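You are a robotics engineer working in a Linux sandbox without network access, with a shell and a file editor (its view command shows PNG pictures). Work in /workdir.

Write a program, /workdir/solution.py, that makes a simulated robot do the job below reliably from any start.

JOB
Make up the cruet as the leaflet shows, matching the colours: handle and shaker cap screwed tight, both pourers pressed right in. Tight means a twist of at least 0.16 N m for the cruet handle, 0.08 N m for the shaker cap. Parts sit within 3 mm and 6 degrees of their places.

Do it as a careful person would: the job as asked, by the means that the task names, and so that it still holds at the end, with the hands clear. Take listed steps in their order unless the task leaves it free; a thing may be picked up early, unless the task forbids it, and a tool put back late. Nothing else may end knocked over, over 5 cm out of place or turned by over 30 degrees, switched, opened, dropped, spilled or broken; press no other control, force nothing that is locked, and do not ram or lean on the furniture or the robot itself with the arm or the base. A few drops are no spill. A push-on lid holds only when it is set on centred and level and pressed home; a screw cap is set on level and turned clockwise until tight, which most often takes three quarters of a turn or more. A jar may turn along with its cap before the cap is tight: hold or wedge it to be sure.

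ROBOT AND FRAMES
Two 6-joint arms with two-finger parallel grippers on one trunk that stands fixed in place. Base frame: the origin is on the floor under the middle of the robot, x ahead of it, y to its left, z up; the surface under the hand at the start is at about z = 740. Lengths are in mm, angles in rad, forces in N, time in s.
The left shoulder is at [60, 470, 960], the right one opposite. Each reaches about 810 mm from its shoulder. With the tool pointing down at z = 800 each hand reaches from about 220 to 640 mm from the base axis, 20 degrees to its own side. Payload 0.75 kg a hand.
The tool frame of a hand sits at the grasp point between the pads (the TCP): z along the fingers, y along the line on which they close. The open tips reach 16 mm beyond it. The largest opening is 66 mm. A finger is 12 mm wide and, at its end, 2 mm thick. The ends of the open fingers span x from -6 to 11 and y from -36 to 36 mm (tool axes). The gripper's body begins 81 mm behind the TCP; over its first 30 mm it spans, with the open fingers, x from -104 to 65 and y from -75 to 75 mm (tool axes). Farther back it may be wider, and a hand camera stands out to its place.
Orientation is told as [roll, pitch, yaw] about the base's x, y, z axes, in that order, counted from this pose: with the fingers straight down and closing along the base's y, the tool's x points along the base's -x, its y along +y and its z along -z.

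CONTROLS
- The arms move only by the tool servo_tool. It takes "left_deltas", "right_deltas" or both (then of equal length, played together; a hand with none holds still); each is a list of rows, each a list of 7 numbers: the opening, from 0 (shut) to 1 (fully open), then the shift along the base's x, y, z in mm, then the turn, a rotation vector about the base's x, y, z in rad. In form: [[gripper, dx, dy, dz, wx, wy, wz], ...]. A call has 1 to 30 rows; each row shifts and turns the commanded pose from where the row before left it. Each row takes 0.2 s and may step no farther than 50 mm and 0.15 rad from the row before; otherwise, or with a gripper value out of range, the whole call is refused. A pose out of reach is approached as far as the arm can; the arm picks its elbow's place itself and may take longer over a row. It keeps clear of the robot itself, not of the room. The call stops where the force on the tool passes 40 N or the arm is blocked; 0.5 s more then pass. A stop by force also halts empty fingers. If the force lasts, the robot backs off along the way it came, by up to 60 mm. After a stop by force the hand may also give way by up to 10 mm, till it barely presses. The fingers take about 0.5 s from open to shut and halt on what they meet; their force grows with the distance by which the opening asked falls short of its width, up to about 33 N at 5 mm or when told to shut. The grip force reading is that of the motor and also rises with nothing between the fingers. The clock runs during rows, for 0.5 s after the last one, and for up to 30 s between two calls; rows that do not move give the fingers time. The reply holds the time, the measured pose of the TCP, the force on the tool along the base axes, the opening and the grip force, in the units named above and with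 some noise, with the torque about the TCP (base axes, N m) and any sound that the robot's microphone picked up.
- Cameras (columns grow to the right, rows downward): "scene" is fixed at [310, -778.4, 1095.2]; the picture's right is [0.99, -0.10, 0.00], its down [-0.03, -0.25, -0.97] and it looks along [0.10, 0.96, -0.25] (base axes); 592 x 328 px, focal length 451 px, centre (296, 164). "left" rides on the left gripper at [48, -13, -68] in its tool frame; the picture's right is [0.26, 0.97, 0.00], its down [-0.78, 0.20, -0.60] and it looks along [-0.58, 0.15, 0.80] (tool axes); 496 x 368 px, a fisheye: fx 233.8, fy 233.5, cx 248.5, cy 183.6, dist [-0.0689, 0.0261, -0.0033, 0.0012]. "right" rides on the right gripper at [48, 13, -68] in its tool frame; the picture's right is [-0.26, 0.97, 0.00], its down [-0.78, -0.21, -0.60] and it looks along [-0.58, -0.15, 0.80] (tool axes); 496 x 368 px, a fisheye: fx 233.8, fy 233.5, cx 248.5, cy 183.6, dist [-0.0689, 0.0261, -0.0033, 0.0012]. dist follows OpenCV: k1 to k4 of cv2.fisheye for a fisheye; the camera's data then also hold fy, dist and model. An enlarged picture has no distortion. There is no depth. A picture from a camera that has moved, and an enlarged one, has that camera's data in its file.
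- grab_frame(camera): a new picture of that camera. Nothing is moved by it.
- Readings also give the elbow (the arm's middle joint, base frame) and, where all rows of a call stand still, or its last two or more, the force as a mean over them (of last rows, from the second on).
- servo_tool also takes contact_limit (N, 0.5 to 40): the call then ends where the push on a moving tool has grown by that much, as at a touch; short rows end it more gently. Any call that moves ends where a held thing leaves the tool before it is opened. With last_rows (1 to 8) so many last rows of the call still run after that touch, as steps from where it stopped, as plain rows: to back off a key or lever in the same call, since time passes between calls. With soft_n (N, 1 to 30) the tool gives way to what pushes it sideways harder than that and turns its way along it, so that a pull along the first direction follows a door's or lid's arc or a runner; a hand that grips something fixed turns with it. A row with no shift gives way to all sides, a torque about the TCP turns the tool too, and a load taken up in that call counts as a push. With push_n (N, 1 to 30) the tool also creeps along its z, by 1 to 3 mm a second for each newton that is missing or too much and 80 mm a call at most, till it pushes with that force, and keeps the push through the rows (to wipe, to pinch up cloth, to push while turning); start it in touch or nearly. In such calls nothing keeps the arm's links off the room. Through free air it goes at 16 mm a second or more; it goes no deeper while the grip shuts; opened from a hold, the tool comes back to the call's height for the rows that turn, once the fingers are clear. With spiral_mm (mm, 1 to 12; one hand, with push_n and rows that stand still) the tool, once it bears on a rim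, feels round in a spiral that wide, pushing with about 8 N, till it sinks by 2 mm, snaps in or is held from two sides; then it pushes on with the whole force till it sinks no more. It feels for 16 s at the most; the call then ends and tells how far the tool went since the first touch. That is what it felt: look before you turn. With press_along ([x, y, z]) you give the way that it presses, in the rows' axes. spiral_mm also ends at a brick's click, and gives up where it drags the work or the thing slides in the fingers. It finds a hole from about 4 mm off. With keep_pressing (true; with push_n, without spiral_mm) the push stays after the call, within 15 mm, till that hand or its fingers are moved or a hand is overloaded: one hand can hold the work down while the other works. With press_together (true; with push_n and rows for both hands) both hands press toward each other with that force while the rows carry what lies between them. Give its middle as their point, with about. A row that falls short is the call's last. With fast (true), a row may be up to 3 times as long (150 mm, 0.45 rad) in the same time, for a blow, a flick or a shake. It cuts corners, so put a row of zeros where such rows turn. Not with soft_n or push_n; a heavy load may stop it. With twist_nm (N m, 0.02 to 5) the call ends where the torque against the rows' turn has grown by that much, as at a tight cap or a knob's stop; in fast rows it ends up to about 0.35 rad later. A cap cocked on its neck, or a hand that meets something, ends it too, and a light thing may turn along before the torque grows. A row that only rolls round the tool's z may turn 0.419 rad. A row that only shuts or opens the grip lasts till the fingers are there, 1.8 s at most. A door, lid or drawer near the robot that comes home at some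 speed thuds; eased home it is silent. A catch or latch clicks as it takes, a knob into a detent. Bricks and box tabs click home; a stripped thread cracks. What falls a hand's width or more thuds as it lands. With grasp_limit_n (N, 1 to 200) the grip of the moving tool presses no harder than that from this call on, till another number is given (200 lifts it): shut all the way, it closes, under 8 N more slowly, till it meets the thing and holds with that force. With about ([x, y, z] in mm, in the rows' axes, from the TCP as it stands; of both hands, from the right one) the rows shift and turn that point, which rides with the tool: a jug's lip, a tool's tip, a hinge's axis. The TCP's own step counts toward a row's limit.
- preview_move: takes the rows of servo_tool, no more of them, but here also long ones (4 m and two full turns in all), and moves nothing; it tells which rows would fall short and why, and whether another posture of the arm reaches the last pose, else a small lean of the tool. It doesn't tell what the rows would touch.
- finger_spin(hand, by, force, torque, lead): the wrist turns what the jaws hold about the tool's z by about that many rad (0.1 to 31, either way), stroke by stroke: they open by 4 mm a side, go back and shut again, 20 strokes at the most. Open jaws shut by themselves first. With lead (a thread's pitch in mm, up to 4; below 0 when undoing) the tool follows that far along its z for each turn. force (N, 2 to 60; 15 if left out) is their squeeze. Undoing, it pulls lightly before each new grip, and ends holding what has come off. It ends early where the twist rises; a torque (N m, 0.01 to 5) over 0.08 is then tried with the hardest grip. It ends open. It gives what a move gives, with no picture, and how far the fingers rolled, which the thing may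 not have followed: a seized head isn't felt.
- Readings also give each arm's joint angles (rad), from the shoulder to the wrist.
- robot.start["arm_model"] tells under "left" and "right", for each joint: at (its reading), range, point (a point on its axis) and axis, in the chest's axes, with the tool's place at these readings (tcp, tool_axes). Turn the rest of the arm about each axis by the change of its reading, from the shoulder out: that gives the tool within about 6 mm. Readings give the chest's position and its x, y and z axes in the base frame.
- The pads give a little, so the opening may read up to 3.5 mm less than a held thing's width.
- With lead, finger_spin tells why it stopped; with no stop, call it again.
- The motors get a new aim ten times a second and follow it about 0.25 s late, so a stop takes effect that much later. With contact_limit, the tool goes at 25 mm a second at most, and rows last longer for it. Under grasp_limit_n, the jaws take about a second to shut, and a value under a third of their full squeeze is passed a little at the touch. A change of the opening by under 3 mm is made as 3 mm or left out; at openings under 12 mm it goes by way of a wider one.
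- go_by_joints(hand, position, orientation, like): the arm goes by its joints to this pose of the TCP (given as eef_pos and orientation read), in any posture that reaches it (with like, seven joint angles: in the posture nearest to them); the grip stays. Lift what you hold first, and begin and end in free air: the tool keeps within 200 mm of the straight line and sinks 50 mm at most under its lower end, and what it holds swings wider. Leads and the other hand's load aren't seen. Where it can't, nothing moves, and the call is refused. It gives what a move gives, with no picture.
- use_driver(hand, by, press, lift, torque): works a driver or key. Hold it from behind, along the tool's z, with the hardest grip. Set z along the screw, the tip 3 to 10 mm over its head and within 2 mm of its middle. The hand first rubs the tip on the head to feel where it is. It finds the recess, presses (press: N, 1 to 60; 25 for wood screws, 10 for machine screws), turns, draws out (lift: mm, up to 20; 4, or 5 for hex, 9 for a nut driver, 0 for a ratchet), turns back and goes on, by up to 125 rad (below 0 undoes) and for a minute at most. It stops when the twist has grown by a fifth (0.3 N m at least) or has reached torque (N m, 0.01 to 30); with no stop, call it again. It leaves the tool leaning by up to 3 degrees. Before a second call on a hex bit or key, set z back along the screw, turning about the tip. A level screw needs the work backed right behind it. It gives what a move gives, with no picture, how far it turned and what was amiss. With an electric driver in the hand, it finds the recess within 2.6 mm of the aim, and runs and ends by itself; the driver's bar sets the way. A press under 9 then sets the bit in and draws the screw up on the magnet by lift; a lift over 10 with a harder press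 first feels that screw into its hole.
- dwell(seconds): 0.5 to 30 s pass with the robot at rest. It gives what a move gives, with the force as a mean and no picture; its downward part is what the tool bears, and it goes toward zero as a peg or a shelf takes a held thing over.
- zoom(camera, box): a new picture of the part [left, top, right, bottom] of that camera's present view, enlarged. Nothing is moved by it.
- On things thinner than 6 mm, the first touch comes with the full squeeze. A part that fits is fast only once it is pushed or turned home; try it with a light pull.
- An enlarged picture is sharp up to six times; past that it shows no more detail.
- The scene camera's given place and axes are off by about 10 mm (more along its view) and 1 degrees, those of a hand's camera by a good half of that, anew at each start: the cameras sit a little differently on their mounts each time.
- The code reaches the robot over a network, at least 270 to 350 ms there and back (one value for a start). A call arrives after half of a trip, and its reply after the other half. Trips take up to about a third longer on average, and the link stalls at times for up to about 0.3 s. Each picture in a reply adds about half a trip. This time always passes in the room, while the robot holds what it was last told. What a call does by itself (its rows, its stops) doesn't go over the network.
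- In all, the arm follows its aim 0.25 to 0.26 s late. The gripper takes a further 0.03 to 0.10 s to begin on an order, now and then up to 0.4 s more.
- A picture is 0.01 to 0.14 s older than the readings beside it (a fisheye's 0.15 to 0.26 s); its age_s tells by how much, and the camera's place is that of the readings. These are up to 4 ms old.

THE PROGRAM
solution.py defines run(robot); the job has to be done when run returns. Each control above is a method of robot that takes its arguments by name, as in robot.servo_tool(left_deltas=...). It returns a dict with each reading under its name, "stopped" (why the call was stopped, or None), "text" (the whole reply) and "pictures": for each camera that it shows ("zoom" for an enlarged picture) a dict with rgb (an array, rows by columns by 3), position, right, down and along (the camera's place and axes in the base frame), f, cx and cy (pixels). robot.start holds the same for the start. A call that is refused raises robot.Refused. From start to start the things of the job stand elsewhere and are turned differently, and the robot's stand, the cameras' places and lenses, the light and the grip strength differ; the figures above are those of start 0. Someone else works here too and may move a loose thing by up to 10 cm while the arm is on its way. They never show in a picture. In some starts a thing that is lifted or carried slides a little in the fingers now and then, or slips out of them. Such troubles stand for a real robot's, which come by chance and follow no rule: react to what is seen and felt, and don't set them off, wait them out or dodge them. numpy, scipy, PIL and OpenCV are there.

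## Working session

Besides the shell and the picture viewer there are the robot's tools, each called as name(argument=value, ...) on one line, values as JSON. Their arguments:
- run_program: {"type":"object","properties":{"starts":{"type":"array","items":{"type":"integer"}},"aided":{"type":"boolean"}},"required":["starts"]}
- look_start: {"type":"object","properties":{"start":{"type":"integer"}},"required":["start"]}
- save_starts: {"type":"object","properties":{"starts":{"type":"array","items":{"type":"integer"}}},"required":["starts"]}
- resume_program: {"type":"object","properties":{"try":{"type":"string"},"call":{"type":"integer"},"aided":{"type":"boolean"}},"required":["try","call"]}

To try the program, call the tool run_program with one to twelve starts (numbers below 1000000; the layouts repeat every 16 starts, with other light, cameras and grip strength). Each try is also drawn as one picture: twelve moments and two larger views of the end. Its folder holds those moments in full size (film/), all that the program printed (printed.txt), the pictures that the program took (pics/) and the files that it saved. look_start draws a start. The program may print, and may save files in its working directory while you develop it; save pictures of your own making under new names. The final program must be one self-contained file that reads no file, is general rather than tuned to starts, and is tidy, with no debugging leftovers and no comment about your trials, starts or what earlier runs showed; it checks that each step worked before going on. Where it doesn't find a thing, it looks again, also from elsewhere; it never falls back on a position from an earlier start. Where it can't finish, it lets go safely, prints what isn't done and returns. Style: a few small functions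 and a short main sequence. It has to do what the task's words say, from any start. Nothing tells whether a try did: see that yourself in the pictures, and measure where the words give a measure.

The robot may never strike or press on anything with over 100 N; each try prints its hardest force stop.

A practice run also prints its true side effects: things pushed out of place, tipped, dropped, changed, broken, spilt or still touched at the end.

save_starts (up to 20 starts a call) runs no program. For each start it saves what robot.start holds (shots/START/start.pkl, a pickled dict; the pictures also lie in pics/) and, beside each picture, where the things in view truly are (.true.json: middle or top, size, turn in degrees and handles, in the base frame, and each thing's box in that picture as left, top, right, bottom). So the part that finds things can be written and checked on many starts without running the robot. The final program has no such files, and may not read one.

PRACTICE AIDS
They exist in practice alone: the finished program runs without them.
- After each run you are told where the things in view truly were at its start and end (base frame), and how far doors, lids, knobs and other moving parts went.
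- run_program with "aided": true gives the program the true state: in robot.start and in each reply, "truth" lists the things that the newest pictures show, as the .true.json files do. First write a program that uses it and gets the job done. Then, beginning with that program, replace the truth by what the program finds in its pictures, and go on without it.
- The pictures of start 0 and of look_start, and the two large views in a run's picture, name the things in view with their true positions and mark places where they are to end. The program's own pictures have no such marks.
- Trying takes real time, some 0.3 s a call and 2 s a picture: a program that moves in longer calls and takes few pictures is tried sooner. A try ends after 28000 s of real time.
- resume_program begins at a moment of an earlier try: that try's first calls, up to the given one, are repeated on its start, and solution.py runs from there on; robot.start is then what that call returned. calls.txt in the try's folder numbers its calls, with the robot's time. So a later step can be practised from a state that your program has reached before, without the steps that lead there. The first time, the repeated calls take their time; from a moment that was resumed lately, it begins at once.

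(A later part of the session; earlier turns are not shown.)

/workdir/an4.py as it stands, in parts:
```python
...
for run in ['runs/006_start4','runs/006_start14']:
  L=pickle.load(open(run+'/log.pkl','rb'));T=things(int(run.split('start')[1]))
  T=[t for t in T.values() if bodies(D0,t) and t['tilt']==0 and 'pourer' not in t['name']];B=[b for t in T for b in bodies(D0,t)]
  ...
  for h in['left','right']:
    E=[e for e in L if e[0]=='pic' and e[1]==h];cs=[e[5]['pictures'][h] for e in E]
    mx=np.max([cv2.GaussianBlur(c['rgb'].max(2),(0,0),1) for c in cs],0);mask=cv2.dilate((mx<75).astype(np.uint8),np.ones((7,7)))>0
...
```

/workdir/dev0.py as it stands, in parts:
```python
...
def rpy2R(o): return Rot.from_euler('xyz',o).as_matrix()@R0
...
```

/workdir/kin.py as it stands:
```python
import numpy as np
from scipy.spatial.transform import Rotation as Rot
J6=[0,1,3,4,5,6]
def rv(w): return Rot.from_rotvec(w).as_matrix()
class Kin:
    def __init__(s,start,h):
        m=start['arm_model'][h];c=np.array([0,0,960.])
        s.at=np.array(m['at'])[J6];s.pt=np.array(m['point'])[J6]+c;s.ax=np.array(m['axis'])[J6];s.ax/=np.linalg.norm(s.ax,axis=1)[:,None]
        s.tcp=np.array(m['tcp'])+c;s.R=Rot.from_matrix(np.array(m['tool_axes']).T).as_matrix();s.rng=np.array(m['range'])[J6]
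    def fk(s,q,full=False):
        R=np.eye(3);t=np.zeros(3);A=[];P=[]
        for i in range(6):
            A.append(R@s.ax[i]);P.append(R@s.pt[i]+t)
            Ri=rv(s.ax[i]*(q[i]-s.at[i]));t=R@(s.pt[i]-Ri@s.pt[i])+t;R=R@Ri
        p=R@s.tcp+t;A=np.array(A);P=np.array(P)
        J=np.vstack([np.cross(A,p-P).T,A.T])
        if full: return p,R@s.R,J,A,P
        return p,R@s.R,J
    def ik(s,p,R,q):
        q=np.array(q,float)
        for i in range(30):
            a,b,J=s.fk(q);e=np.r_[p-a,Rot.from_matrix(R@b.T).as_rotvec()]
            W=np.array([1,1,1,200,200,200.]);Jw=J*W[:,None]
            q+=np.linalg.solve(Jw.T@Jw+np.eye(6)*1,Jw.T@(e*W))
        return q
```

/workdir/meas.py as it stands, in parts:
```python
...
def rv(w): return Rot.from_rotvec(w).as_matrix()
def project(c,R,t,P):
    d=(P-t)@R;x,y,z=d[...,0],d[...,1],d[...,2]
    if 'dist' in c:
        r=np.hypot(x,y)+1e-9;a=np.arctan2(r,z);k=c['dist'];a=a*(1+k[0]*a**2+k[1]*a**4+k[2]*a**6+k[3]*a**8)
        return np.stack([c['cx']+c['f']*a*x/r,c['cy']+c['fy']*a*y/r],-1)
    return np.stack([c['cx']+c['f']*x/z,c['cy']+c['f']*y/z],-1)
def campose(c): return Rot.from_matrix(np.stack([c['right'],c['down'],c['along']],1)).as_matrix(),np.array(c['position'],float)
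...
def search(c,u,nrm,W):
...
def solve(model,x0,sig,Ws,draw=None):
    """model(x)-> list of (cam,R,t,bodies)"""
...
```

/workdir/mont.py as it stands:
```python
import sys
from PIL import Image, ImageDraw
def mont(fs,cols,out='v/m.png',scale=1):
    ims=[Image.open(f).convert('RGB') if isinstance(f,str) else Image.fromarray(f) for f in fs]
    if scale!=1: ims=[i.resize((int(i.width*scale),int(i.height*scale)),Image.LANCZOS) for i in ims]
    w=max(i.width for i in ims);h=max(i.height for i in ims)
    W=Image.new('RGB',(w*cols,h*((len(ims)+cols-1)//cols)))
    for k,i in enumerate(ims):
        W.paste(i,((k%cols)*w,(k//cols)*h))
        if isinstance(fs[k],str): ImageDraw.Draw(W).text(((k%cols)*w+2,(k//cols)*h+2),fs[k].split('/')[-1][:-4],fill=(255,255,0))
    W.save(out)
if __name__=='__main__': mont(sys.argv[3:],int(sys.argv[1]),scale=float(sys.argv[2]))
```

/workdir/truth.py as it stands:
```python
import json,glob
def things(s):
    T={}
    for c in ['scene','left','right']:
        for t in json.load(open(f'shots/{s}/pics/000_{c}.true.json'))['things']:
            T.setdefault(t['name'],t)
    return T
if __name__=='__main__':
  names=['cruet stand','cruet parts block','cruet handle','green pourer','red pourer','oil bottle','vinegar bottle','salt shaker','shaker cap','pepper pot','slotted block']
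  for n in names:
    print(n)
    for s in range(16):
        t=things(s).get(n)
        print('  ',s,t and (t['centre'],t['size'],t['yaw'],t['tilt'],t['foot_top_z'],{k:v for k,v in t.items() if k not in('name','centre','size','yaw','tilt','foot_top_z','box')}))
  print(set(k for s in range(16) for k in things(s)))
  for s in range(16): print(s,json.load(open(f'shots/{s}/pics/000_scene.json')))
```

View /workdir/v/m.png

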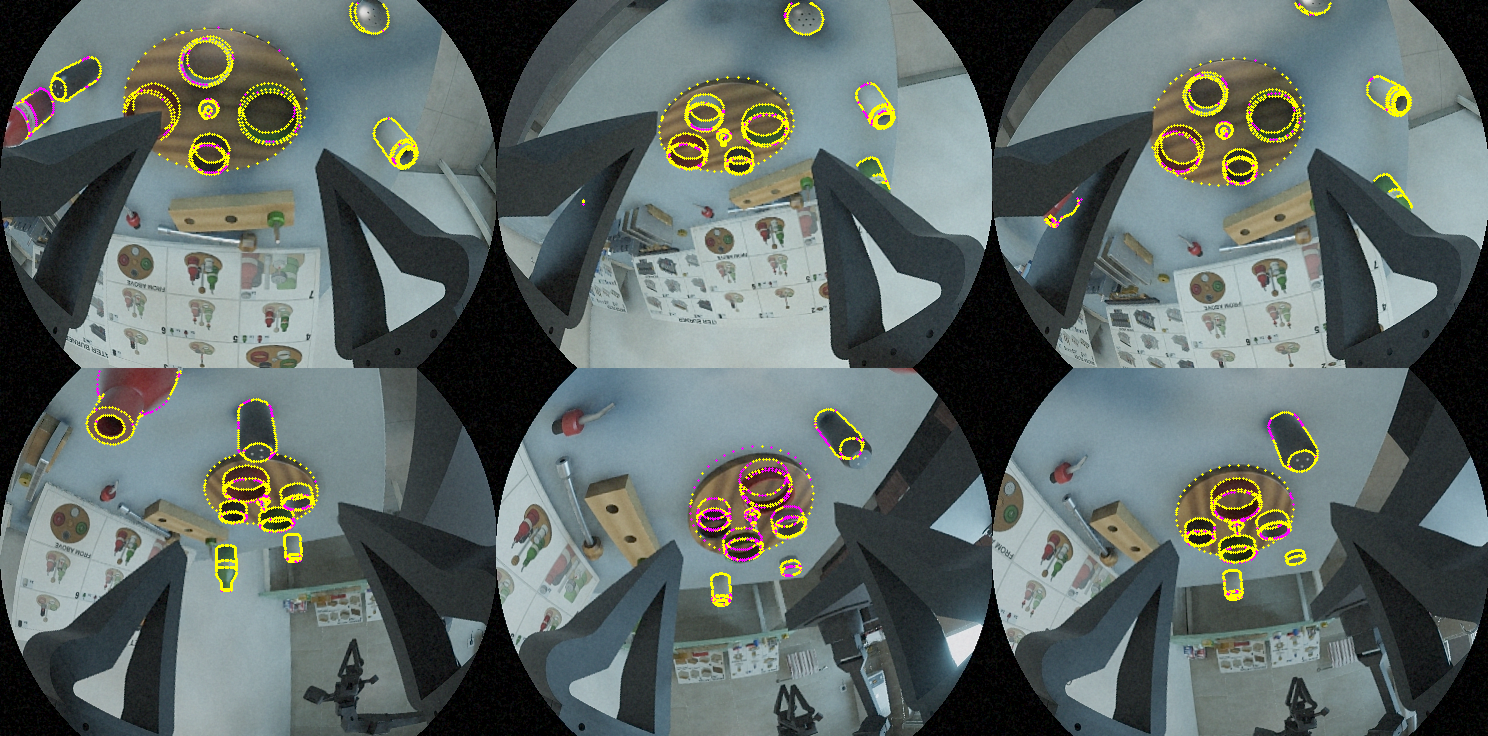

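```bash
cd /workdir; cat > an5.py <<'E'
import pickle,numpy as np
from kin import *
from dev0 import rpy2R
from scipy.optimize import least_squares
np.set_printoptions(precision=1,suppress=True,linewidth=200)
O=pickle.load(open('cal.pkl','rb'))
for run in ['runs/006_start4','runs/006_start14']:
  st=pickle.load(open(run+'/start.pkl','rb'))
  for h in['left','right']:
    K=Kin(st,h);A=[];Y=[];qp=K.at;info=[]
    for o in O:
        if o[0]!=run or o[1]!=h: continue
        r=o[3];q=np.array(r[h+'_joint angles'])[J6];sg=np.sign(q-qp);qp=q
        if o[2]<.66: continue
        p,R,J,ax,pt=K.fk(q,True);t=o[7]
        Jc=np.vstack([np.cross(ax,t-pt).T,ax.T*200])
        y=np.r_[o[5]-t,Rot.from_matrix(o[4]@o[6].T).as_rotvec()*200]
        com=[(pt[1]+pt[2])/2,(pt[2]+pt[4])/2,pt[5]-R[:,0]*20];m=[.8,.9,1.0]
        g=np.array([sum(m[k]*ax[j]@np.cross(com[k]-pt[j],[0,0,-9.81])/1000 for k in range(3) if k>=[0,0,1,2,2,2][j]) for j in range(6)])
        M=np.zeros((6,6));M[:3,:3]=R;M[3:,3:]=R*200
        A.append((Jc*.03,M*[4,4,4,.008,.008,.008],Jc*g*.01,Jc*np.tanh(g/.1)*.01,Jc*sg*.005));Y.append(y)
    Y=np.array(Y)
    for name,sel in[('off+mount',[0,1]),('+flex',[0,1,2]),('+gsign',[0,1,2,3]),('+dir',[0,1,2,4]),('all',[0,1,2,3,4])]:
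        X=np.vstack([np.hstack([a[i] for i in sel]) for a in A]);x=np.linalg.solve(X.T@X*4+np.eye(X.shape[1]),X.T@Y.ravel()*4)
        e=(Y.ravel()-X@x).reshape(-1,6);sc=[30,np.array([4,4,4,8,8,8]),10,10,5]
        print(run[-3:],h,name,len(Y),'res',e.std(0)*[1,1,1,5,5,5],[list(map(float,(x[6*k:6*k+6]*sc[i]).round(1))) for k,i in enumerate(sel)] if name in('+flex','all') else '')
E
python3 an5.py
```

```text
rt4 left off+mount 22 res [1.1 1.1 1.  4.2 3.  1.6] 
rt4 left +flex 22 res [1.1 1.1 0.9 4.3 3.2 1.7] [[0.3, -23.7, 29.1, 4.0, -14.6, 3.4], [1.3, 3.9, -1.7, -14.2, 3.9, -2.3], [0.0, 0.7, -2.3, 3.8, 2.9, -1.5]]
rt4 left +gsign 22 res [1.1 1.  0.9 4.5 3.3 1.7] 
rt4 left +dir 22 res [1.  1.  0.8 4.1 3.3 1.8] 
rt4 left all 22 res [1.  1.  0.8 4.1 3.3 1.8] [[0.1, -21.9, 37.7, 3.8, -16.3, 3.9], [0.8, 3.7, -1.8, -13.8, 2.5, -2.1], [0.0, 0.8, -4.8, 7.2, 5.0, -0.4], [0.0, -2.4, 4.2, 0.1, 1.0, -3.6], [0.9, -1.4, -2.6, 1.1, -1.1, 0.6]]
rt4 right off+mount 18 res [0.8 0.7 1.  2.4 2.5 2.4] 
rt4 right +flex 18 res [0.8 0.7 0.8 2.6 2.7 2.3] [[7.8, 16.5, -9.1, -29.9, 15.2, -35.5], [-5.6, -4.4, -4.4, -0.7, -1.5, -2.2], [0.0, -1.0, 0.1, -0.1, -4.5, 2.0]]
rt4 right +gsign 18 res [0.8 0.7 0.8 2.6 2.8 2.2] 
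rt4 right +dir 18 res [0.8 0.7 0.7 2.4 2.5 2.5] 
rt4 right all 18 res [0.8 0.7 0.7 2.5 2.5 2.3] [[7.7, 10.2, -9.8, -29.7, 12.3, -35.6], [-5.9, -4.3, -3.6, -0.5, -2.1, -2.2], [0.0, -0.5, 0.3, 1.6, 0.2, 0.5], [0.0, 1.1, -1.1, 0.3, 4.2, 4.7], [0.9, 1.1, 3.5, 0.7, 3.3, 0.9]]
t14 left off+mount 22 res [1.2 1.3 0.7 3.6 4.5 2. ] 
t14 left +flex 22 res [1.1 1.3 0.8 3.1 4.6 1.9] [[14.8, 6.3, 5.0, -31.5, -12.8, 34.4], [-4.9, 4.0, 4.0, -7.3, -14.6, -3.5], [0.0, -0.7, -1.0, -1.7, -1.6, -5.0]]
t14 left +gsign 22 res [1.2 1.3 0.8 3.3 4.5 1.5] 
t14 left +dir 22 res [1.1 1.2 0.7 3.1 4.6 2. ] 
t14 left all 22 res [1.1 1.2 0.7 3.2 4.5 1.6] [[14.7, 5.6, 14.2, -32.0, -14.7, 34.3], [-5.0, 3.9, 3.9, -6.7, -14.7, -3.6], [0.0, -0.7, -3.3, -0.9, -2.7, -1.3], [0.0, 0.6, 1.6, 0.1, 1.6, -13.2], [0.8, -0.7, -1.8, 0.8, -1.4, 1.0]]
t14 right off+mount 14 res [0.7 0.7 1.7 2.6 1.8 1.7] 
t14 right +flex 14 res [0.7 0.6 1.1 3.9 2.4 1.5] [[9.5, 34.0, 7.3, -53.3, 40.3, -1.2], [1.2, -6.4, 1.4, -11.6, 7.5, 1.0], [0.0, -1.8, -5.7, 0.0, -6.6, 0.4]]
t14 right +gsign 14 res [0.7 0.6 1.1 3.9 2.4 1.5] 
t14 right +dir 14 res [0.6 0.6 1.1 3.7 2.1 1.5] 
t14 right all 14 res [0.6 0.6 1.1 3.6 2.1 1.4] [[9.1, 27.7, 3.4, -53.9, 36.2, -1.1], [1.6, -6.1, 1.9, -12.2, 8.8, 0.8], [0.0, -1.4, -5.6, 3.7, -4.4, 0.3], [0.0, 3.1, 0.4, -1.9, 5.3, 2.4], [0.1, 1.5, 3.9, 0.4, 3.0, -0.2]]
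```

```bash
cd /workdir; cat > an6.py <<'E'
from meas import *
from mont import mont
ims=[]
for run,h in [('runs/006_start4','left'),('runs/006_start4','right')]:
    L=pickle.load(open(run+'/log.pkl','rb'));cs=[e[5]['pictures'][h]['rgb'] for e in L if e[0]=='pic' and e[1]==h]
    m=np.mean(cs,0);im=cv2.resize((255*np.clip(m/160,0,1)**.7).astype(np.uint8),None,fx=3,fy=3,interpolation=cv2.INTER_CUBIC)[240:]
    for x in range(0,496,50): cv2.putText(im,str(x),(x*3,12),0,.4,(255,255,0));im[:20,x*3]=255
    for y in range(100,368,50): cv2.putText(im,str(y),(0,y*3-240),0,.4,(255,255,0));im[y*3-240,:20]=255
    ims.append(im)
mont(ims[:1],1)
E
python3 an6.py
```

```text
(no output)
```

View /workdir/v/m.png

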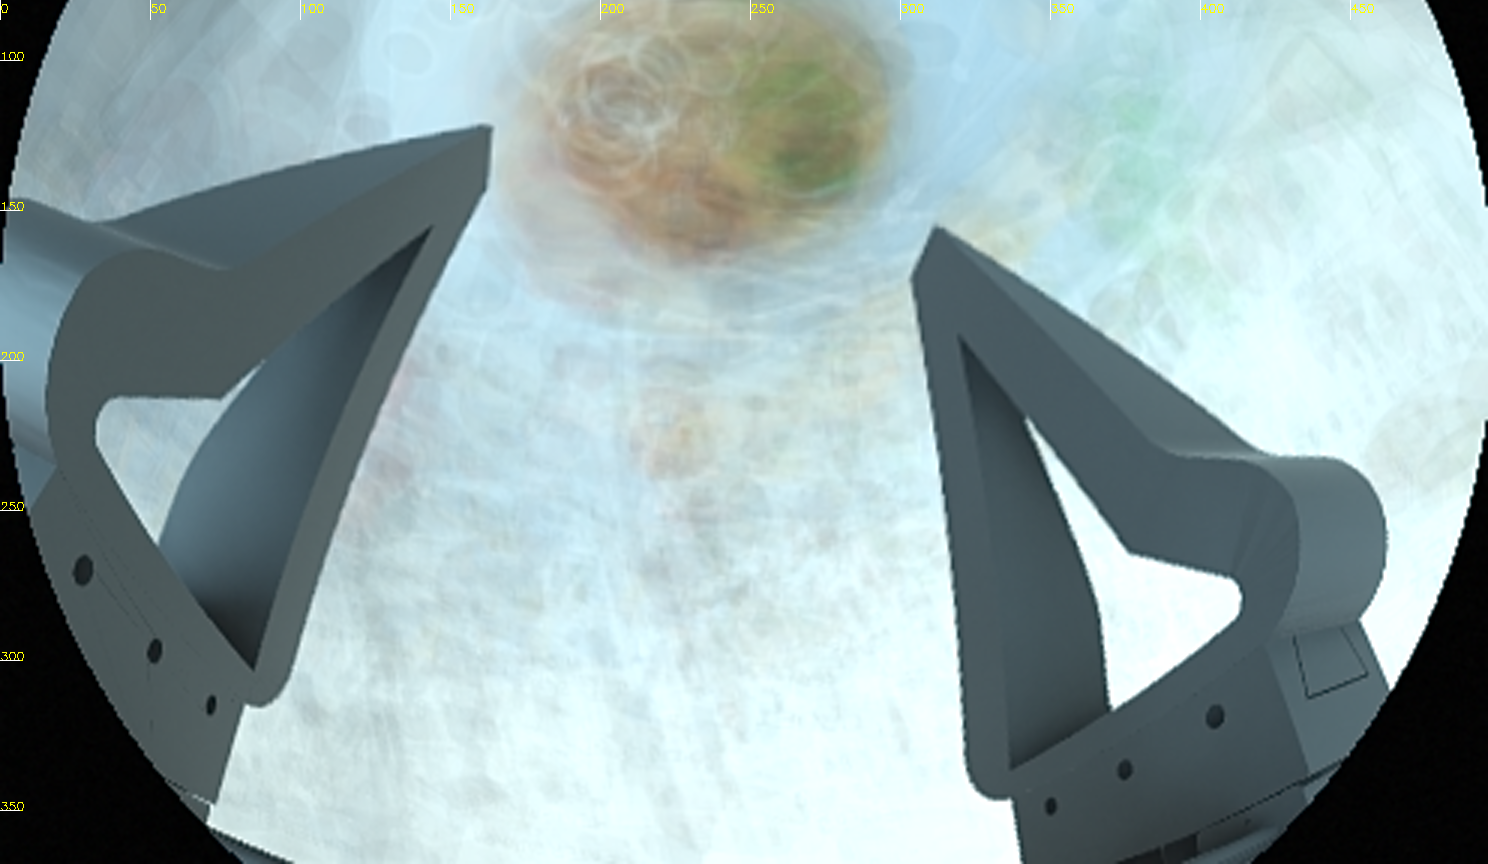

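```bash
cd /workdir; cat > an7.py <<'E'
from meas import *
from mont import mont
from dev0 import rpy2R
np.set_printoptions(precision=2,suppress=True,linewidth=200)
S=[pickle.load(open(f'shots/{s}/start.pkl','rb')) for s in range(16)]
def nominal(st,h):
    c=st['pictures'][h];R,t=campose(c);Rt=rpy2R(st[h+'_orientation']);return Rt.T@R,Rt.T@(t-st[h+'_eef_pos'])
N={}
for h in['left','right']:
    a=[nominal(st,h) for st in S];N[h]=(Rot.from_matrix([x[0] for x in a]).mean().as_matrix(),np.mean([x[1] for x in a],0))
    print(h,N[h][0].round(4).tolist(),N[h][1],np.std([x[1] for x in a],0),Rot.from_matrix([x[0]@N[h][0].T for x in a]).as_rotvec().std(0)*1000)
    print([(st['pictures'][h]['f'],st['pictures'][h]['cx'],st['pictures'][h]['cy'],st['pictures'][h]['rgb'].shape[0]) for st in S[:6]])
c=S[4]['pictures']['left'];R=rv(np.array([-14,4,-2])/1000)@N['left'][0];t=N['left'][1]+[1.3,3.9,-1.7]
cor=dict(T1=(490,126,936,227),T2=(486,187,912,276),apex=(432,226,959,334),hc=(220,398,1128,552),hf=(256,671,1009,769),ki=(228,268,1168,452),ko=(100,222,1262,453),fe=(290,680,967,770),hb=(103,460,1236,624),To=(484,125,941,227))
P={}
for k,v in cor.items():
    u=np.array(v).reshape(2,2)/3+[0,80]
    s=least_squares(lambda p:(project(c,R,t,np.array([p*[1,-1,1],p]))-u).ravel(),[0,35,0.]);print(k,s.x,s.fun);P[k]=s.x
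lines=[('T1','T2'),('T2','fe'),('To','ko'),('hb','hf')]
L0=np.array([[P[a],P[b]] for a,b in lines]+[[P['apex']*.35+P['hc']*.65,P['hc']]])
def lp(L,eps=0):
    f=np.linspace(.12,.88,12)+eps;p=L[:,:1]+(L[:,1:]-L[:,:1])*f[:,None]
    q=p.copy();q[3]=L[3,0]+(L[3,1]-L[3,0])*(f*.5)[:,None]
    q=q.reshape(-1,3);return np.vstack([q,q*[1,-1,1]])
def step(c,R,t,L,W):
    u=project(c,R,t,lp(L));tn=project(c,R,t,lp(L,1e-3))-u;n=tn[:,::-1]*[1,-1];n/=np.linalg.norm(n,axis=1)[:,None]
    d,w=search(c,u,n,W);return u+n*d[:,None],n,w*((u>5).all(1)&(u<[490,362]).all(1)),d
X=[];C=[]
for st in S:
  for h in['left','right']:
    c=st['pictures'][h];R,t=N[h];best=[]
    for x0 in [np.array([0,0,0,a,b,cc],float) for a in(-4,4) for b in(-4,4) for cc in(-3,3)]:
        x=x0
        for W in[16,12,8,6,4,3]:
            u,n,w,d=step(c,rv(x[:3])@R,t+x[3:],L0,W)
            x=least_squares(lambda x:np.r_[((project(c,rv(x[:3])@R,t+x[3:],lp(L0))-u)*n).sum(1)*w/W*3,x/[.01,.01,.01,5,5,5]],x,loss='cauchy',x_scale=[.01]*3+[5]*3,max_nfev=4).x
        best.append((np.mean(w*(np.abs(d)<1)),x))
        if best[-1][0]>.7:break
    q,x=max(best,key=lambda a:a[0]);X.append(x);C.append((c,R,t,q))
X=np.array(X);L=L0.copy();print([round(c[3],2) for c in C])
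for W in[4,3,2,2]:
    M=[step(c,rv(x[:3])@R,t+x[3:],L,W) for (c,R,t,q),x in zip(C,X)]
    def res(z):
        L=z[:L0.size].reshape(L0.shape);X=z[L0.size:].reshape(-1,6);p=lp(L)
        return np.concatenate([((project(c,rv(x[:3])@R,t+x[3:],p)-m[0])*m[1]).sum(1)*m[2]*2 for (c,R,t,q),x,m in zip(C,X,M)]+[(X/[.02,.02,.02,12,12,12]).ravel(),(L-L0).ravel()/8,(L[0,:,1]-33)*3,(L[0,:,2]-16)*1])
    z=least_squares(res,np.r_[L.ravel(),X.ravel()],loss='soft_l1',x_scale='jac',max_nfev=10).x;L=z[:L0.size].reshape(L0.shape);X=z[L0.size:].reshape(-1,6)
    print(np.median(np.abs(np.concatenate([m[3] for m in M]))))
print(L.round(2).tolist());X[:,:3]*=1000;print(X.mean(0),X.std(0),np.abs(X).max(0));print(X[[8,9,28,29]])
print(np.array([np.median([m[3].reshape(10,12)[i] for m in M[k::2]]) for k in(0,1) for i in range(10)]))
E
time python3 an7.py
```

```text
left [[0.2562, -0.7758, -0.5767], [0.9666, 0.2057, 0.1528], [0.0001, -0.5965, 0.8026]] [ 47.45 -12.75 -68.26] [0.42 0.4  0.18] [1.06 1.17 1.06]
[(233.8, 248.5, 183.6, 368), (233.8, 248.5, 183.6, 368), (233.8, 248.5, 183.6, 368), (233.8, 248.5, 183.6, 368), (233.8, 248.5, 183.6, 368), (233.8, 248.5, 183.6, 368)]
right [[-0.256, -0.7758, -0.5767], [0.9667, -0.2055, -0.1527], [-0.0, -0.5965, 0.8026]] [ 47.63  12.59 -68.15] [0.41 0.26 0.14] [0.96 1.38 1.05]
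[(233.8, 248.5, 183.6, 368), (233.8, 248.5, 183.6, 368), (233.8, 248.5, 183.6, 368), (233.8, 248.5, 183.6, 368), (233.8, 248.5, 183.6, 368), (233.8, 248.5, 183.6, 368)]
T1 [ 6.02 34.86 22.52] [-0.03  0.15  0.04 -0.16]
T2 [-3.61 34.35 21.82] [ 0.08 -0.44 -0.11  0.46]
apex [-0.77 36.68  4.08] [ 0.06 -0.31 -0.07  0.34]
hc [  7.29  41.63 -38.79] [-0.04  0.13  0.   -0.16]
hf [-20.17  41.41 -52.2 ] [-0.14  0.33 -0.05 -0.4 ]
ki [ 17.83  40.36 -34.89] [-0.1   0.4   0.07 -0.5 ]
ko [ 18.22  57.95 -33.69] [-0.04  0.16  0.03 -0.21]
fe [-27.73  40.46 -49.69] [-0.11  0.28 -0.04 -0.34]
hb [ 17.28  39.44 -53.89] [ 0.02 -0.04  0.01  0.05]
To [ 5.78 36.04 23.27] [ 0.01 -0.07 -0.02  0.08]
[np.float32(0.63), np.float32(0.93), np.float32(0.92), np.float32(0.8), np.float32(0.95), np.float32(0.9), np.float32(0.9), np.float32(0.82), np.float32(0.99), np.float32(0.9), np.float32(0.97), np.float32(0.55), np.float32(0.95), np.float32(0.6), np.float32(0.92), np.float32(0.89), np.float32(0.99), np.float32(0.58), np.float32(0.52), np.float32(0.92), np.float32(0.94), np.float32(0.9), np.float32(0.92), np.float32(0.65), np.float32(0.65), np.float32(0.85), np.float32(0.75), np.float32(0.9), np.float32(0.98), np.float32(0.62), np.float32(0.98), np.float32(0.95)]
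0.32456594705581665
0.19521395862102509
0.19601307064294815
0.24992399662733078
[[[-18.03, 33.79, 18.18], [15.36, 33.63, 18.2]], [[-1.47, 32.95, 22.08], [-25.86, 39.88, -46.61]], [[6.0, 33.84, 22.49], [17.75, 57.6, -33.95]], [[22.29, 41.11, -54.31], [-25.6, 39.06, -54.71]], [[5.79, 37.62, -24.14], [8.38, 39.43, -38.76]]]
[ 5.27  0.14 -2.54 -0.95 -0.23  0.79] [19.46 11.99 10.43  4.22  3.66  4.03] [67.7  30.38 47.33  7.89 10.92  7.55]
[[-11.73  -0.23  -0.7    1.36   4.32  -2.87]
 [  3.6   -5.73  -6.52  -4.86  -4.34  -0.19]
 [ -4.58 -21.73   9.25  -4.74   4.82   5.18]
 [ 29.26  21.55   0.92   3.99  -3.82  -1.22]]
[-0.18 -0.08 -0.06  0.13  0.01 -0.29 -0.    0.04  0.19  0.05 -0.09 -0.16 -0.06  0.08  0.03 -0.24  0.02  0.08  0.23  0.1 ]
real	0m16.382s
user	0m18.026s
sys	0m0.382s
```

```bash
cd /workdir; python3 - <<'E'
s=open('an7.py').read()
s=s[:s.index("lines=[")].replace("print(k,s.x,s.fun);P[k]=s.x","P[k]=(s.x-t)*.954+t;P[k][1]=s.x[1]*.954;print(k,P[k])").replace("    print(h,N","    0 and print(h,N").replace("    print([(st","    0 and print([(st")
s+='''
for h,sg in(('left',-1),('right',1)):
    N[h]=(Rot.from_matrix([[-.2561*sg,-.7758,-.5767],[.9666,-.2056*sg,-.1528*sg],[0,-.5965,.8026]]).as_matrix(),np.array([47.55,12.7*sg,-68.2]))
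mix=lambda a,b,f:P[a]*(1-f)+P[b]*f
L0=np.array([[mix('T1','T2',.15),mix('T1','T2',.85)],[mix('T2','fe',.04),mix('T2','fe',.93)],[mix('To','ko',.04),mix('To','ko',.93)],[mix('hb','hf',.05),mix('hb','hf',.35)],[mix('apex','hc',.72),mix('apex','hc',.95)]])
def lp(L,eps=0):
    f=np.linspace(0,1,12)+eps;q=(L[:,:1]+(L[:,1:]-L[:,:1])*f[:,None]).reshape(-1,3);return np.vstack([q,q*[1,-1,1]])
def step(c,R,t,L,W):
    u=project(c,R,t,lp(L));tn=project(c,R,t,lp(L,1e-3))-u;n=tn[:,::-1]*[1,-1];n/=np.linalg.norm(n,axis=1)[:,None]
    d,w=search(c,u,n,W);return u+n*d[:,None],n,w*((u>5).all(1)&(u<[490,362]).all(1)),d
L=L0.copy()
for rep in range(2):
 X=[];C=[]
 for st in S:
  for h in['left','right']:
    c=st['pictures'][h];R,t=N[h];best=[]
    for x0 in [np.array([0,0,0,a,b,cc],float) for a in(-4,4) for b in(-4,4) for cc in(-3,3)]:
        x=x0
        for W in[16,12,8,6,4,3]:
            u,n,w,d=step(c,rv(x[:3])@R,t+x[3:],L,W)
            x=least_squares(lambda x:np.r_[((project(c,rv(x[:3])@R,t+x[3:],lp(L))-u)*n).sum(1)*w/W*3,x/[.01,.01,.01,5,5,5]],x,loss='cauchy',x_scale=[.01]*3+[5]*3,max_nfev=4).x
        best.append((np.mean(w*(np.abs(d)<1)),x))
    q,x=max(best,key=lambda a:a[0]);X.append(x);C.append((c,R,t,q))
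 X=np.array(X);print([round(float(c[3]),2) for c in C])
 for W in[3,2,2]:
    M=[step(c,rv(x[:3])@R,t+x[3:],L,W) for (c,R,t,q),x in zip(C,X)]
    def res(z):
        L=z[:L0.size].reshape(L0.shape);X=z[L0.size:].reshape(-1,6);p=lp(L);d=L0[:,1]-L0[:,0];d/=np.linalg.norm(d,axis=1)[:,None]
        return np.concatenate([((project(c,rv(x[:3])@R,t+x[3:],p)-m[0])*m[1]).sum(1)*m[2]*2 for (c,R,t,q),x,m in zip(C,X,M)]+[(X/[.02,.02,.02,12,12,12]).ravel(),X.mean(0)/[.001,.001,.001,.5,.5,.5],(L-L0).ravel()/4,((L-L0)*d[:,None]).sum(2).ravel()*3,(L[0,:,1]-33)*10])
    z=least_squares(res,np.r_[L.ravel(),X.ravel()],loss='soft_l1',x_scale='jac',max_nfev=15).x;L=z[:L0.size].reshape(L0.shape);X=z[L0.size:].reshape(-1,6)
 print(np.median(np.abs(np.concatenate([m[3] for m in M]))))
print(L.round(2).tolist());X[:,:3]*=1000;print(X.mean(0),X.std(0),np.abs(X).max(0));print(X[[8,9,28,29]])
print(np.array([np.median([m[3].reshape(10,12)[i] for m in M[k::2]]) for k in(0,1) for i in range(10)]));print(X[:,3:].T.round(1))
'''
open('an8.py','w').write(s)
E
time python3 an8.py; python3 -c "
import pickle
for e in pickle.load(open('runs/005_start0/log.pkl','rb')):
    if e[0]=='go': print(e[4]['right_finger_gap'],e[4]['right_grip_force'],e[4]['right_eef_pos'])"
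```

```text
T1 [ 7.99 33.26 18.27]
T2 [-1.2  32.77 17.6 ]
apex [ 1.5  34.99  0.67]
hc [  9.2   39.71 -40.23]
hf [-17.    39.51 -53.02]
ki [ 19.25  38.5  -36.5 ]
ko [ 19.62  55.29 -35.35]
fe [-24.21  38.6  -50.62]
hb [ 18.73  37.63 -54.63]
To [ 7.76 34.39 18.98]
[0.57, 0.94, 0.95, 0.7, 0.94, 0.9, 0.91, 0.79, 0.98, 0.89, 0.98, 0.58, 0.95, 0.57, 0.93, 0.92, 0.98, 0.53, 0.52, 0.94, 0.96, 0.9, 0.9, 0.77, 0.64, 0.83, 0.98, 0.9, 0.99, 0.61, 0.98, 0.95]
0.17053478956222534
[0.6, 0.97, 0.98, 0.96, 1.0, 0.94, 0.99, 0.93, 0.98, 0.97, 0.95, 0.64, 0.99, 0.62, 0.97, 0.99, 0.95, 0.89, 0.66, 0.96, 0.97, 0.96, 0.99, 0.93, 0.56, 0.98, 0.99, 0.95, 0.96, 0.95, 0.98, 0.96]
0.1619417890906334
[[[6.78, 33.08, 15.63], [0.36, 32.91, 15.34]], [[-1.52, 33.18, 14.69], [-23.08, 39.15, -45.58]], [[8.2, 35.19, 16.78], [18.1, 55.32, -31.14]], [[17.02, 40.47, -56.18], [6.2, 40.13, -56.26]], [[7.76, 37.63, -28.71], [9.43, 38.79, -38.16]]]
[ 1.71 -0.    1.01  0.01 -0.32  0.09] [7.89 8.28 9.18 4.26 3.69 4.92] [20.83 20.43 32.73  8.88  9.51  9.72]
[[-11.32   0.77   0.27   2.43   4.43  -4.71]
 [  2.97  -5.73  -6.13  -3.55  -4.51  -1.88]
 [ -4.47 -20.43   9.43  -3.64   4.85   3.3 ]
 [ -5.88   5.46   3.49   3.39  -4.64   5.35]]
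[-0.13 -0.03 -0.    0.21  0.04 -0.11 -0.09  0.    0.12  0.05 -0.09 -0.11 -0.02  0.2   0.09 -0.12 -0.08  0.    0.21  0.1 ]
[[-3.6  1.9  0.1  4.   5.4  5.2  0.3 -2.5  2.4 -3.5 -2.7 -3.3  8.9 -4.3  6.  -5.  -0.5 -4.8 -5.7  2.  -0.7  3.8  2.4 -5.2 -6.5  1.4  8.3 -5.1 -3.6  3.4 -2.   3.9]
 [-0.  -0.9 -1.2  1.2 -0.3 -0.2 -1.8  5.   4.4 -4.5  2.6 -1.9 -0.4 -9.3 -0.6  3.9  2.9 -2.  -0.8 -0.1 -3.1  0.7 -3.3 -8.5  9.5  0.6 -1.5  0.6  4.8 -4.6  1.6 -2.9]
 [-4.6  3.6  3.6 -9.3 -8.4 -2.9 -6.8  0.8 -4.7 -1.9  4.1  4.5 -6.9  4.4  0.5  5.1 -7.   7.2  9.7  4.7  1.  -0.1 -4.1 -1.5  6.  -5.1  2.2 -0.6  3.3  5.4 -2.6  3.2]]
66.1 0.1 [328.1, -280.7, 881.9]
66.1 0.1 [325.6, -282.1, 882.5]
0.0 25.4 [326.4, -281.1, 882.1]
0.0 24.9 [329.5, -282.1, 880.2]
65.8 0.0 [327.5, -283.5, 994.3]
65.8 0.0 [327.4, -283.1, 994.8]
real	0m31.214s
user	0m37.634s
sys	0m0.403s
```

```bash
cd /workdir; cat > an9.py <<'E'
from meas import *
from mont import mont
from dev0 import rpy2R
import itertools
L=pickle.load(open('runs/005_start0/log.pkl','rb'))
boxes=[((-24,22),(-75,75),(-106,-81)),((-106,-56),(-23,23),(-134,-90)),((-60,-20),(-20,20),(-130,-108)),((38,66),(2,24),(-88,-64)),((-22,22),(-26,26),(-215,-106)),((-21,21),(38,63),(-81,-35)),((-21,21),(-63,-38),(-81,-35)),((-1,8),(33,35),(15,16)),((-1,8),(-35,-33),(15,16))]
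ims=[];last=None;k=0
for e in L:
    if e[0]=='go':last=e[4];k=0
    elif e[0]=='zoom' and last is not None and e[1]=='scene':
        k+=1
        if k>1 or len(ims)>1: continue
        c=e[2]['pictures']['zoom'];R,t=campose(c);Rt=rpy2R(last['right_orientation']);p=np.array(last['right_eef_pos'])
        tips=[np.array([[319,317.]]),np.array([[264,305],[364,299.]])][len(ims)]
        tp=[np.array([[3.5,-34,16]]),np.array([[3.5,34,16],[3.5,-34,16]])][len(ims)]
        roll=[.02,.02][len(ims)]
        off=(tips-project(c,R,t,tp@Rt.T+p)).mean(0)
        im=cv2.resize((255*np.clip(c['rgb']/120,0,1)**.7).astype(np.uint8),None,fx=2.5,fy=2.5,interpolation=cv2.INTER_CUBIC)
        for b in boxes:
            V=np.array(list(itertools.product(*b)),float);u=((project(c,R,t,V@Rt.T+p)+off)*2.5).astype(int)
            for i in range(8):
                for j in(1,2,4):
                    if not i&j: cv2.line(im,tuple(u[i]),tuple(u[i|j]),(255,255,0),1)
        ims.append(im[:,450:1250])
mont(ims,2)
E
python3 an9.py
```

```text
(no output)
```

View /workdir/v/m.png

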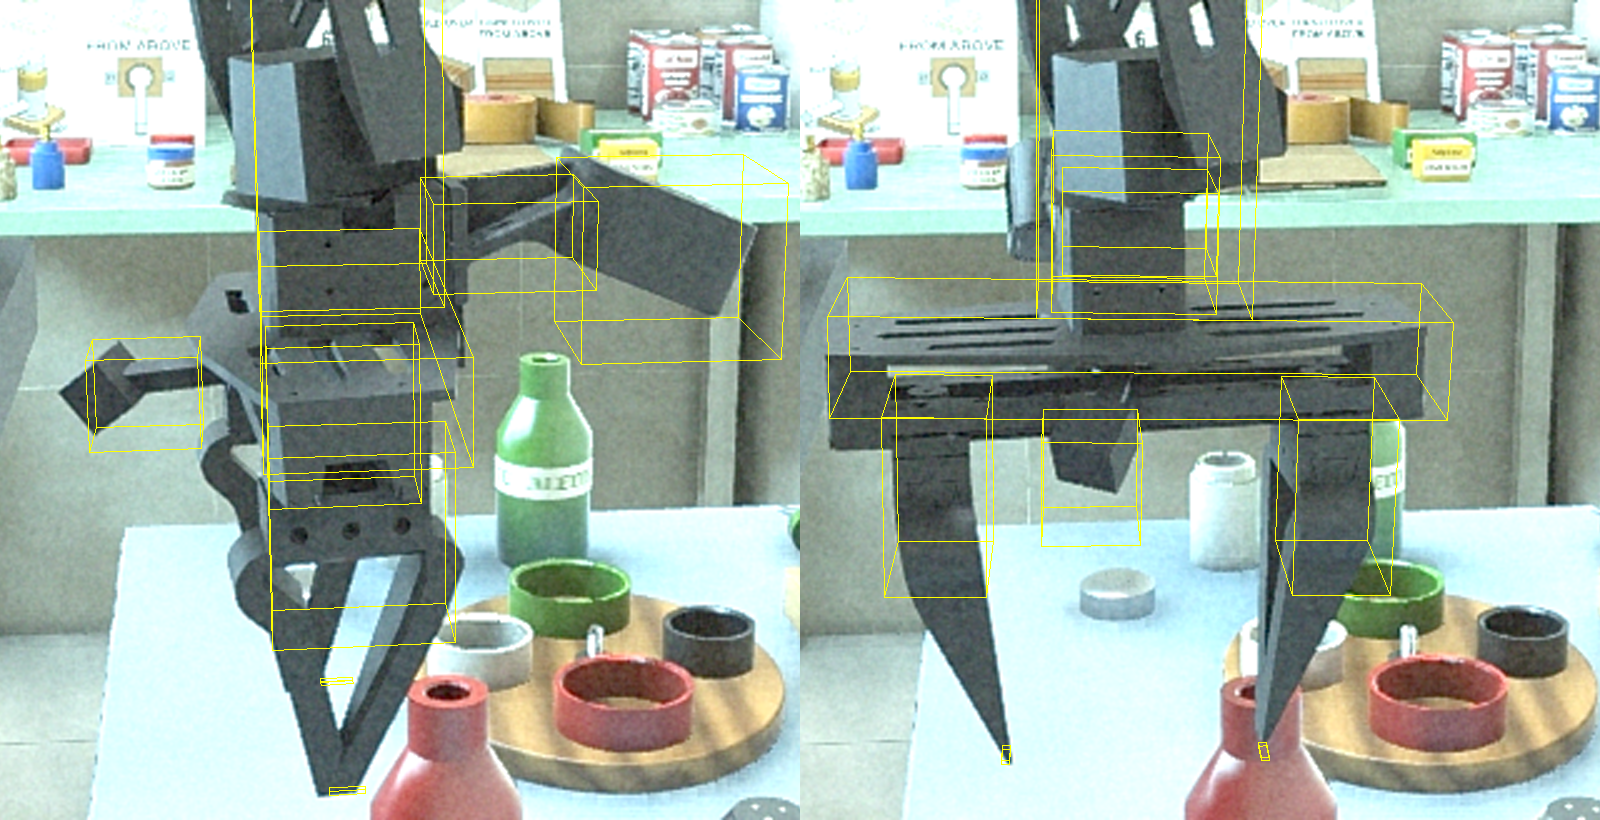

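```bash
cd /workdir; python3 - <<'E'
import json,numpy as np,pickle
from truth import things
def bp(s,u,v,z):
    c=json.load(open(f'shots/{s}/pics/000_scene.json'));d=np.array(c['along'])+np.array(c['right'])*(u-c['cx'])/c['f']+np.array(c['down'])*(v-c['cy'])/c['f']
    return (np.array(c['position'])+d*(z-c['position'][2])/d[2]).round()
for z in(833,820):
  print(z,[bp(0,*p,z) for p in[(210,148),(140,328),(160,152)]],[bp(8,*p,z) for p in[(198,112),(178,328)]],[bp(5,*p,z) for p in[(368,133),(376,328)]],[bp(14,*p,z) for p in[(75,165),(318,328)]])
print([bp(0,*p,740) for p in[(229,200),(215,328)]],[bp(9,*p,740) for p in[(188,166),(203,328)]],[bp(2,*p,740) for p in[(428,125),(378,308)]])
for s in range(16):
    t=things(s).get('cruet leaflet');b=things(s)['cruet parts block']
    if t: print(s,{k:v for k,v in t.items() if k!='box'},b['centre'])
for r in ['runs/006_start4','runs/006_start14','runs/005_start0']:
  seen={}
  for e in pickle.load(open(r+'/log.pkl','rb')):
    for t in e[-1].get('truth',[]):
        seen[(t['name'],tuple(t['centre']))]=t
  print(r,[(t['name'],t['centre'],t['size'],t['yaw'],t['tilt'],t['foot_top_z']) for t in seen.values() if 'leaflet' in t['name'] or (t['centre'][1]>-450 and not any(k in t['name'] for k in['cruet','pourer','bottle','shaker','pepper']))])
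print('leaflet',bp(8,515,297,740),bp(8,411,193,740),bp(14,312,167,740),bp(14,470,224,740))
E
```

```text
833 [array([201., 436., 833.]), array([ 199., -382.,  833.]), array([ 75., 400., 833.])] [array([183., 633., 833.]), array([ 192., -277.,  833.])] [array([ 158., -583.,  833.]), array([175., 646., 833.])] [array([166., 531., 833.]), array([ 160., -176.,  833.])]
820 [array([195., 496., 820.]), array([ 194., -362.,  820.]), array([ 63., 458., 820.])] [array([180., 677., 820.]), array([ 189., -263.,  820.])] [array([ 156., -642.,  820.]), array([174., 628., 820.])] [array([178., 566., 820.]), array([ 171., -166.,  820.])]
[array([255., 267., 740.]), array([ 258., -251.,  740.])] [array([192., 301., 740.]), array([ 185., -273.,  740.])] [array([  231., -1770.,   740.]), array([198., 248., 740.])]
1 {'name': 'cruet leaflet', 'centre': [725.0, 83.0, 873.0], 'size': [420.0, 193.0, 265.0], 'yaw': -86.0, 'tilt': 0, 'foot_top_z': [740.0, 1005.0]} [543.0, 75.0, 751.0]
3 {'name': 'cruet leaflet', 'centre': [720.0, 18.0, 873.0], 'size': [420.0, 193.0, 265.0], 'yaw': -85.0, 'tilt': 0, 'foot_top_z': [740.0, 1005.0]} [522.0, 74.0, 751.0]
11 {'name': 'cruet leaflet', 'centre': [714.0, 17.0, 873.0], 'size': [420.0, 193.0, 265.0], 'yaw': -90.0, 'tilt': 0, 'foot_top_z': [740.0, 1005.0]} [563.0, 54.0, 751.0]
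14 {'name': 'cruet leaflet', 'centre': [740.0, 68.0, 873.0], 'size': [420.0, 193.0, 265.0], 'yaw': -92.0, 'tilt': 0, 'foot_top_z': [740.0, 1005.0]} [543.0, 128.0, 751.0]
runs/006_start4 [('burner bar', [583.0, -258.0, 775.0], [12.0, 110.0, 55.0], -90.0, 0, [748.0, 803.0]), ('burner bar', [583.0, -292.0, 775.0], [12.0, 110.0, 55.0], -90.0, 0, [748.0, 803.0]), ('burner bar', [583.0, -326.0, 775.0], [12.0, 110.0, 55.0], -90.0, 0, [748.0, 803.0]), ('slotted block', [583.0, -292.0, 751.0], [96.0, 80.0, 22.0], -90.0, 0, [740.0, 762.0]), ('thumb nut', [698.0, -275.0, 747.0], [28.0, 28.0, 14.0], 90.0, 0, [740.0, 754.0]), ('thumb nut', [698.0, -335.0, 747.0], [28.0, 28.0, 14.0], 90.0, 0, [740.0, 754.0]), ('cruet leaflet', [792.0, 28.0, 873.0], [420.0, 193.0, 265.0], -85.0, 0, [740.0, 1005.0])]
runs/006_start14 [('burner bar', [533.0, -158.0, 775.0], [12.0, 110.0, 55.0], -90.0, 0, [748.0, 803.0]), ('burner bar', [533.0, -192.0, 775.0], [12.0, 110.0, 55.0], -90.0, 0, [748.0, 803.0]), ('burner bar', [533.0, -226.0, 775.0], [12.0, 110.0, 55.0], -90.0, 0, [748.0, 803.0]), ('slotted block', [533.0, -192.0, 751.0], [96.0, 80.0, 22.0], -90.0, 0, [740.0, 762.0]), ('thumb nut', [648.0, -175.0, 747.0], [28.0, 28.0, 14.0], 90.0, 0, [740.0, 754.0]), ('cruet leaflet', [740.0, 68.0, 873.0], [420.0, 193.0, 265.0], -92.0, 0, [740.0, 1005.0]), ('burner frame', [555.0, -400.0, 794.0], [250.0, 152.0, 107.0], -90.0, 0, [740.0, 847.0]), ('thumb nut', [648.0, -235.0, 747.0], [28.0, 28.0, 14.0], 90.0, 0, [740.0, 754.0])]
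runs/005_start0 [('burner bar', [583.0, -258.0, 775.0], [12.0, 110.0, 55.0], -90.0, 0, [748.0, 803.0]), ('burner bar', [583.0, -292.0, 775.0], [12.0, 110.0, 55.0], -90.0, 0, [748.0, 803.0]), ('burner bar', [583.0, -326.0, 775.0], [12.0, 110.0, 55.0], -90.0, 0, [748.0, 803.0]), ('slotted block', [583.0, -292.0, 751.0], [96.0, 80.0, 22.0], -90.0, 0, [740.0, 762.0]), ('thumb nut', [698.0, -275.0, 747.0], [28.0, 28.0, 14.0], 90.0, 0, [740.0, 754.0]), ('thumb nut', [698.0, -335.0, 747.0], [28.0, 28.0, 14.0], 90.0, 0, [740.0, 754.0]), ('cruet leaflet', [772.0, -2.0, 873.0], [420.0, 193.0, 265.0], -87.0, 0, [740.0, 1005.0])]
leaflet [ 710. -192.  740.] [689. 189. 740.] [685. 310. 740.] [ 681. -131.  740.]
```

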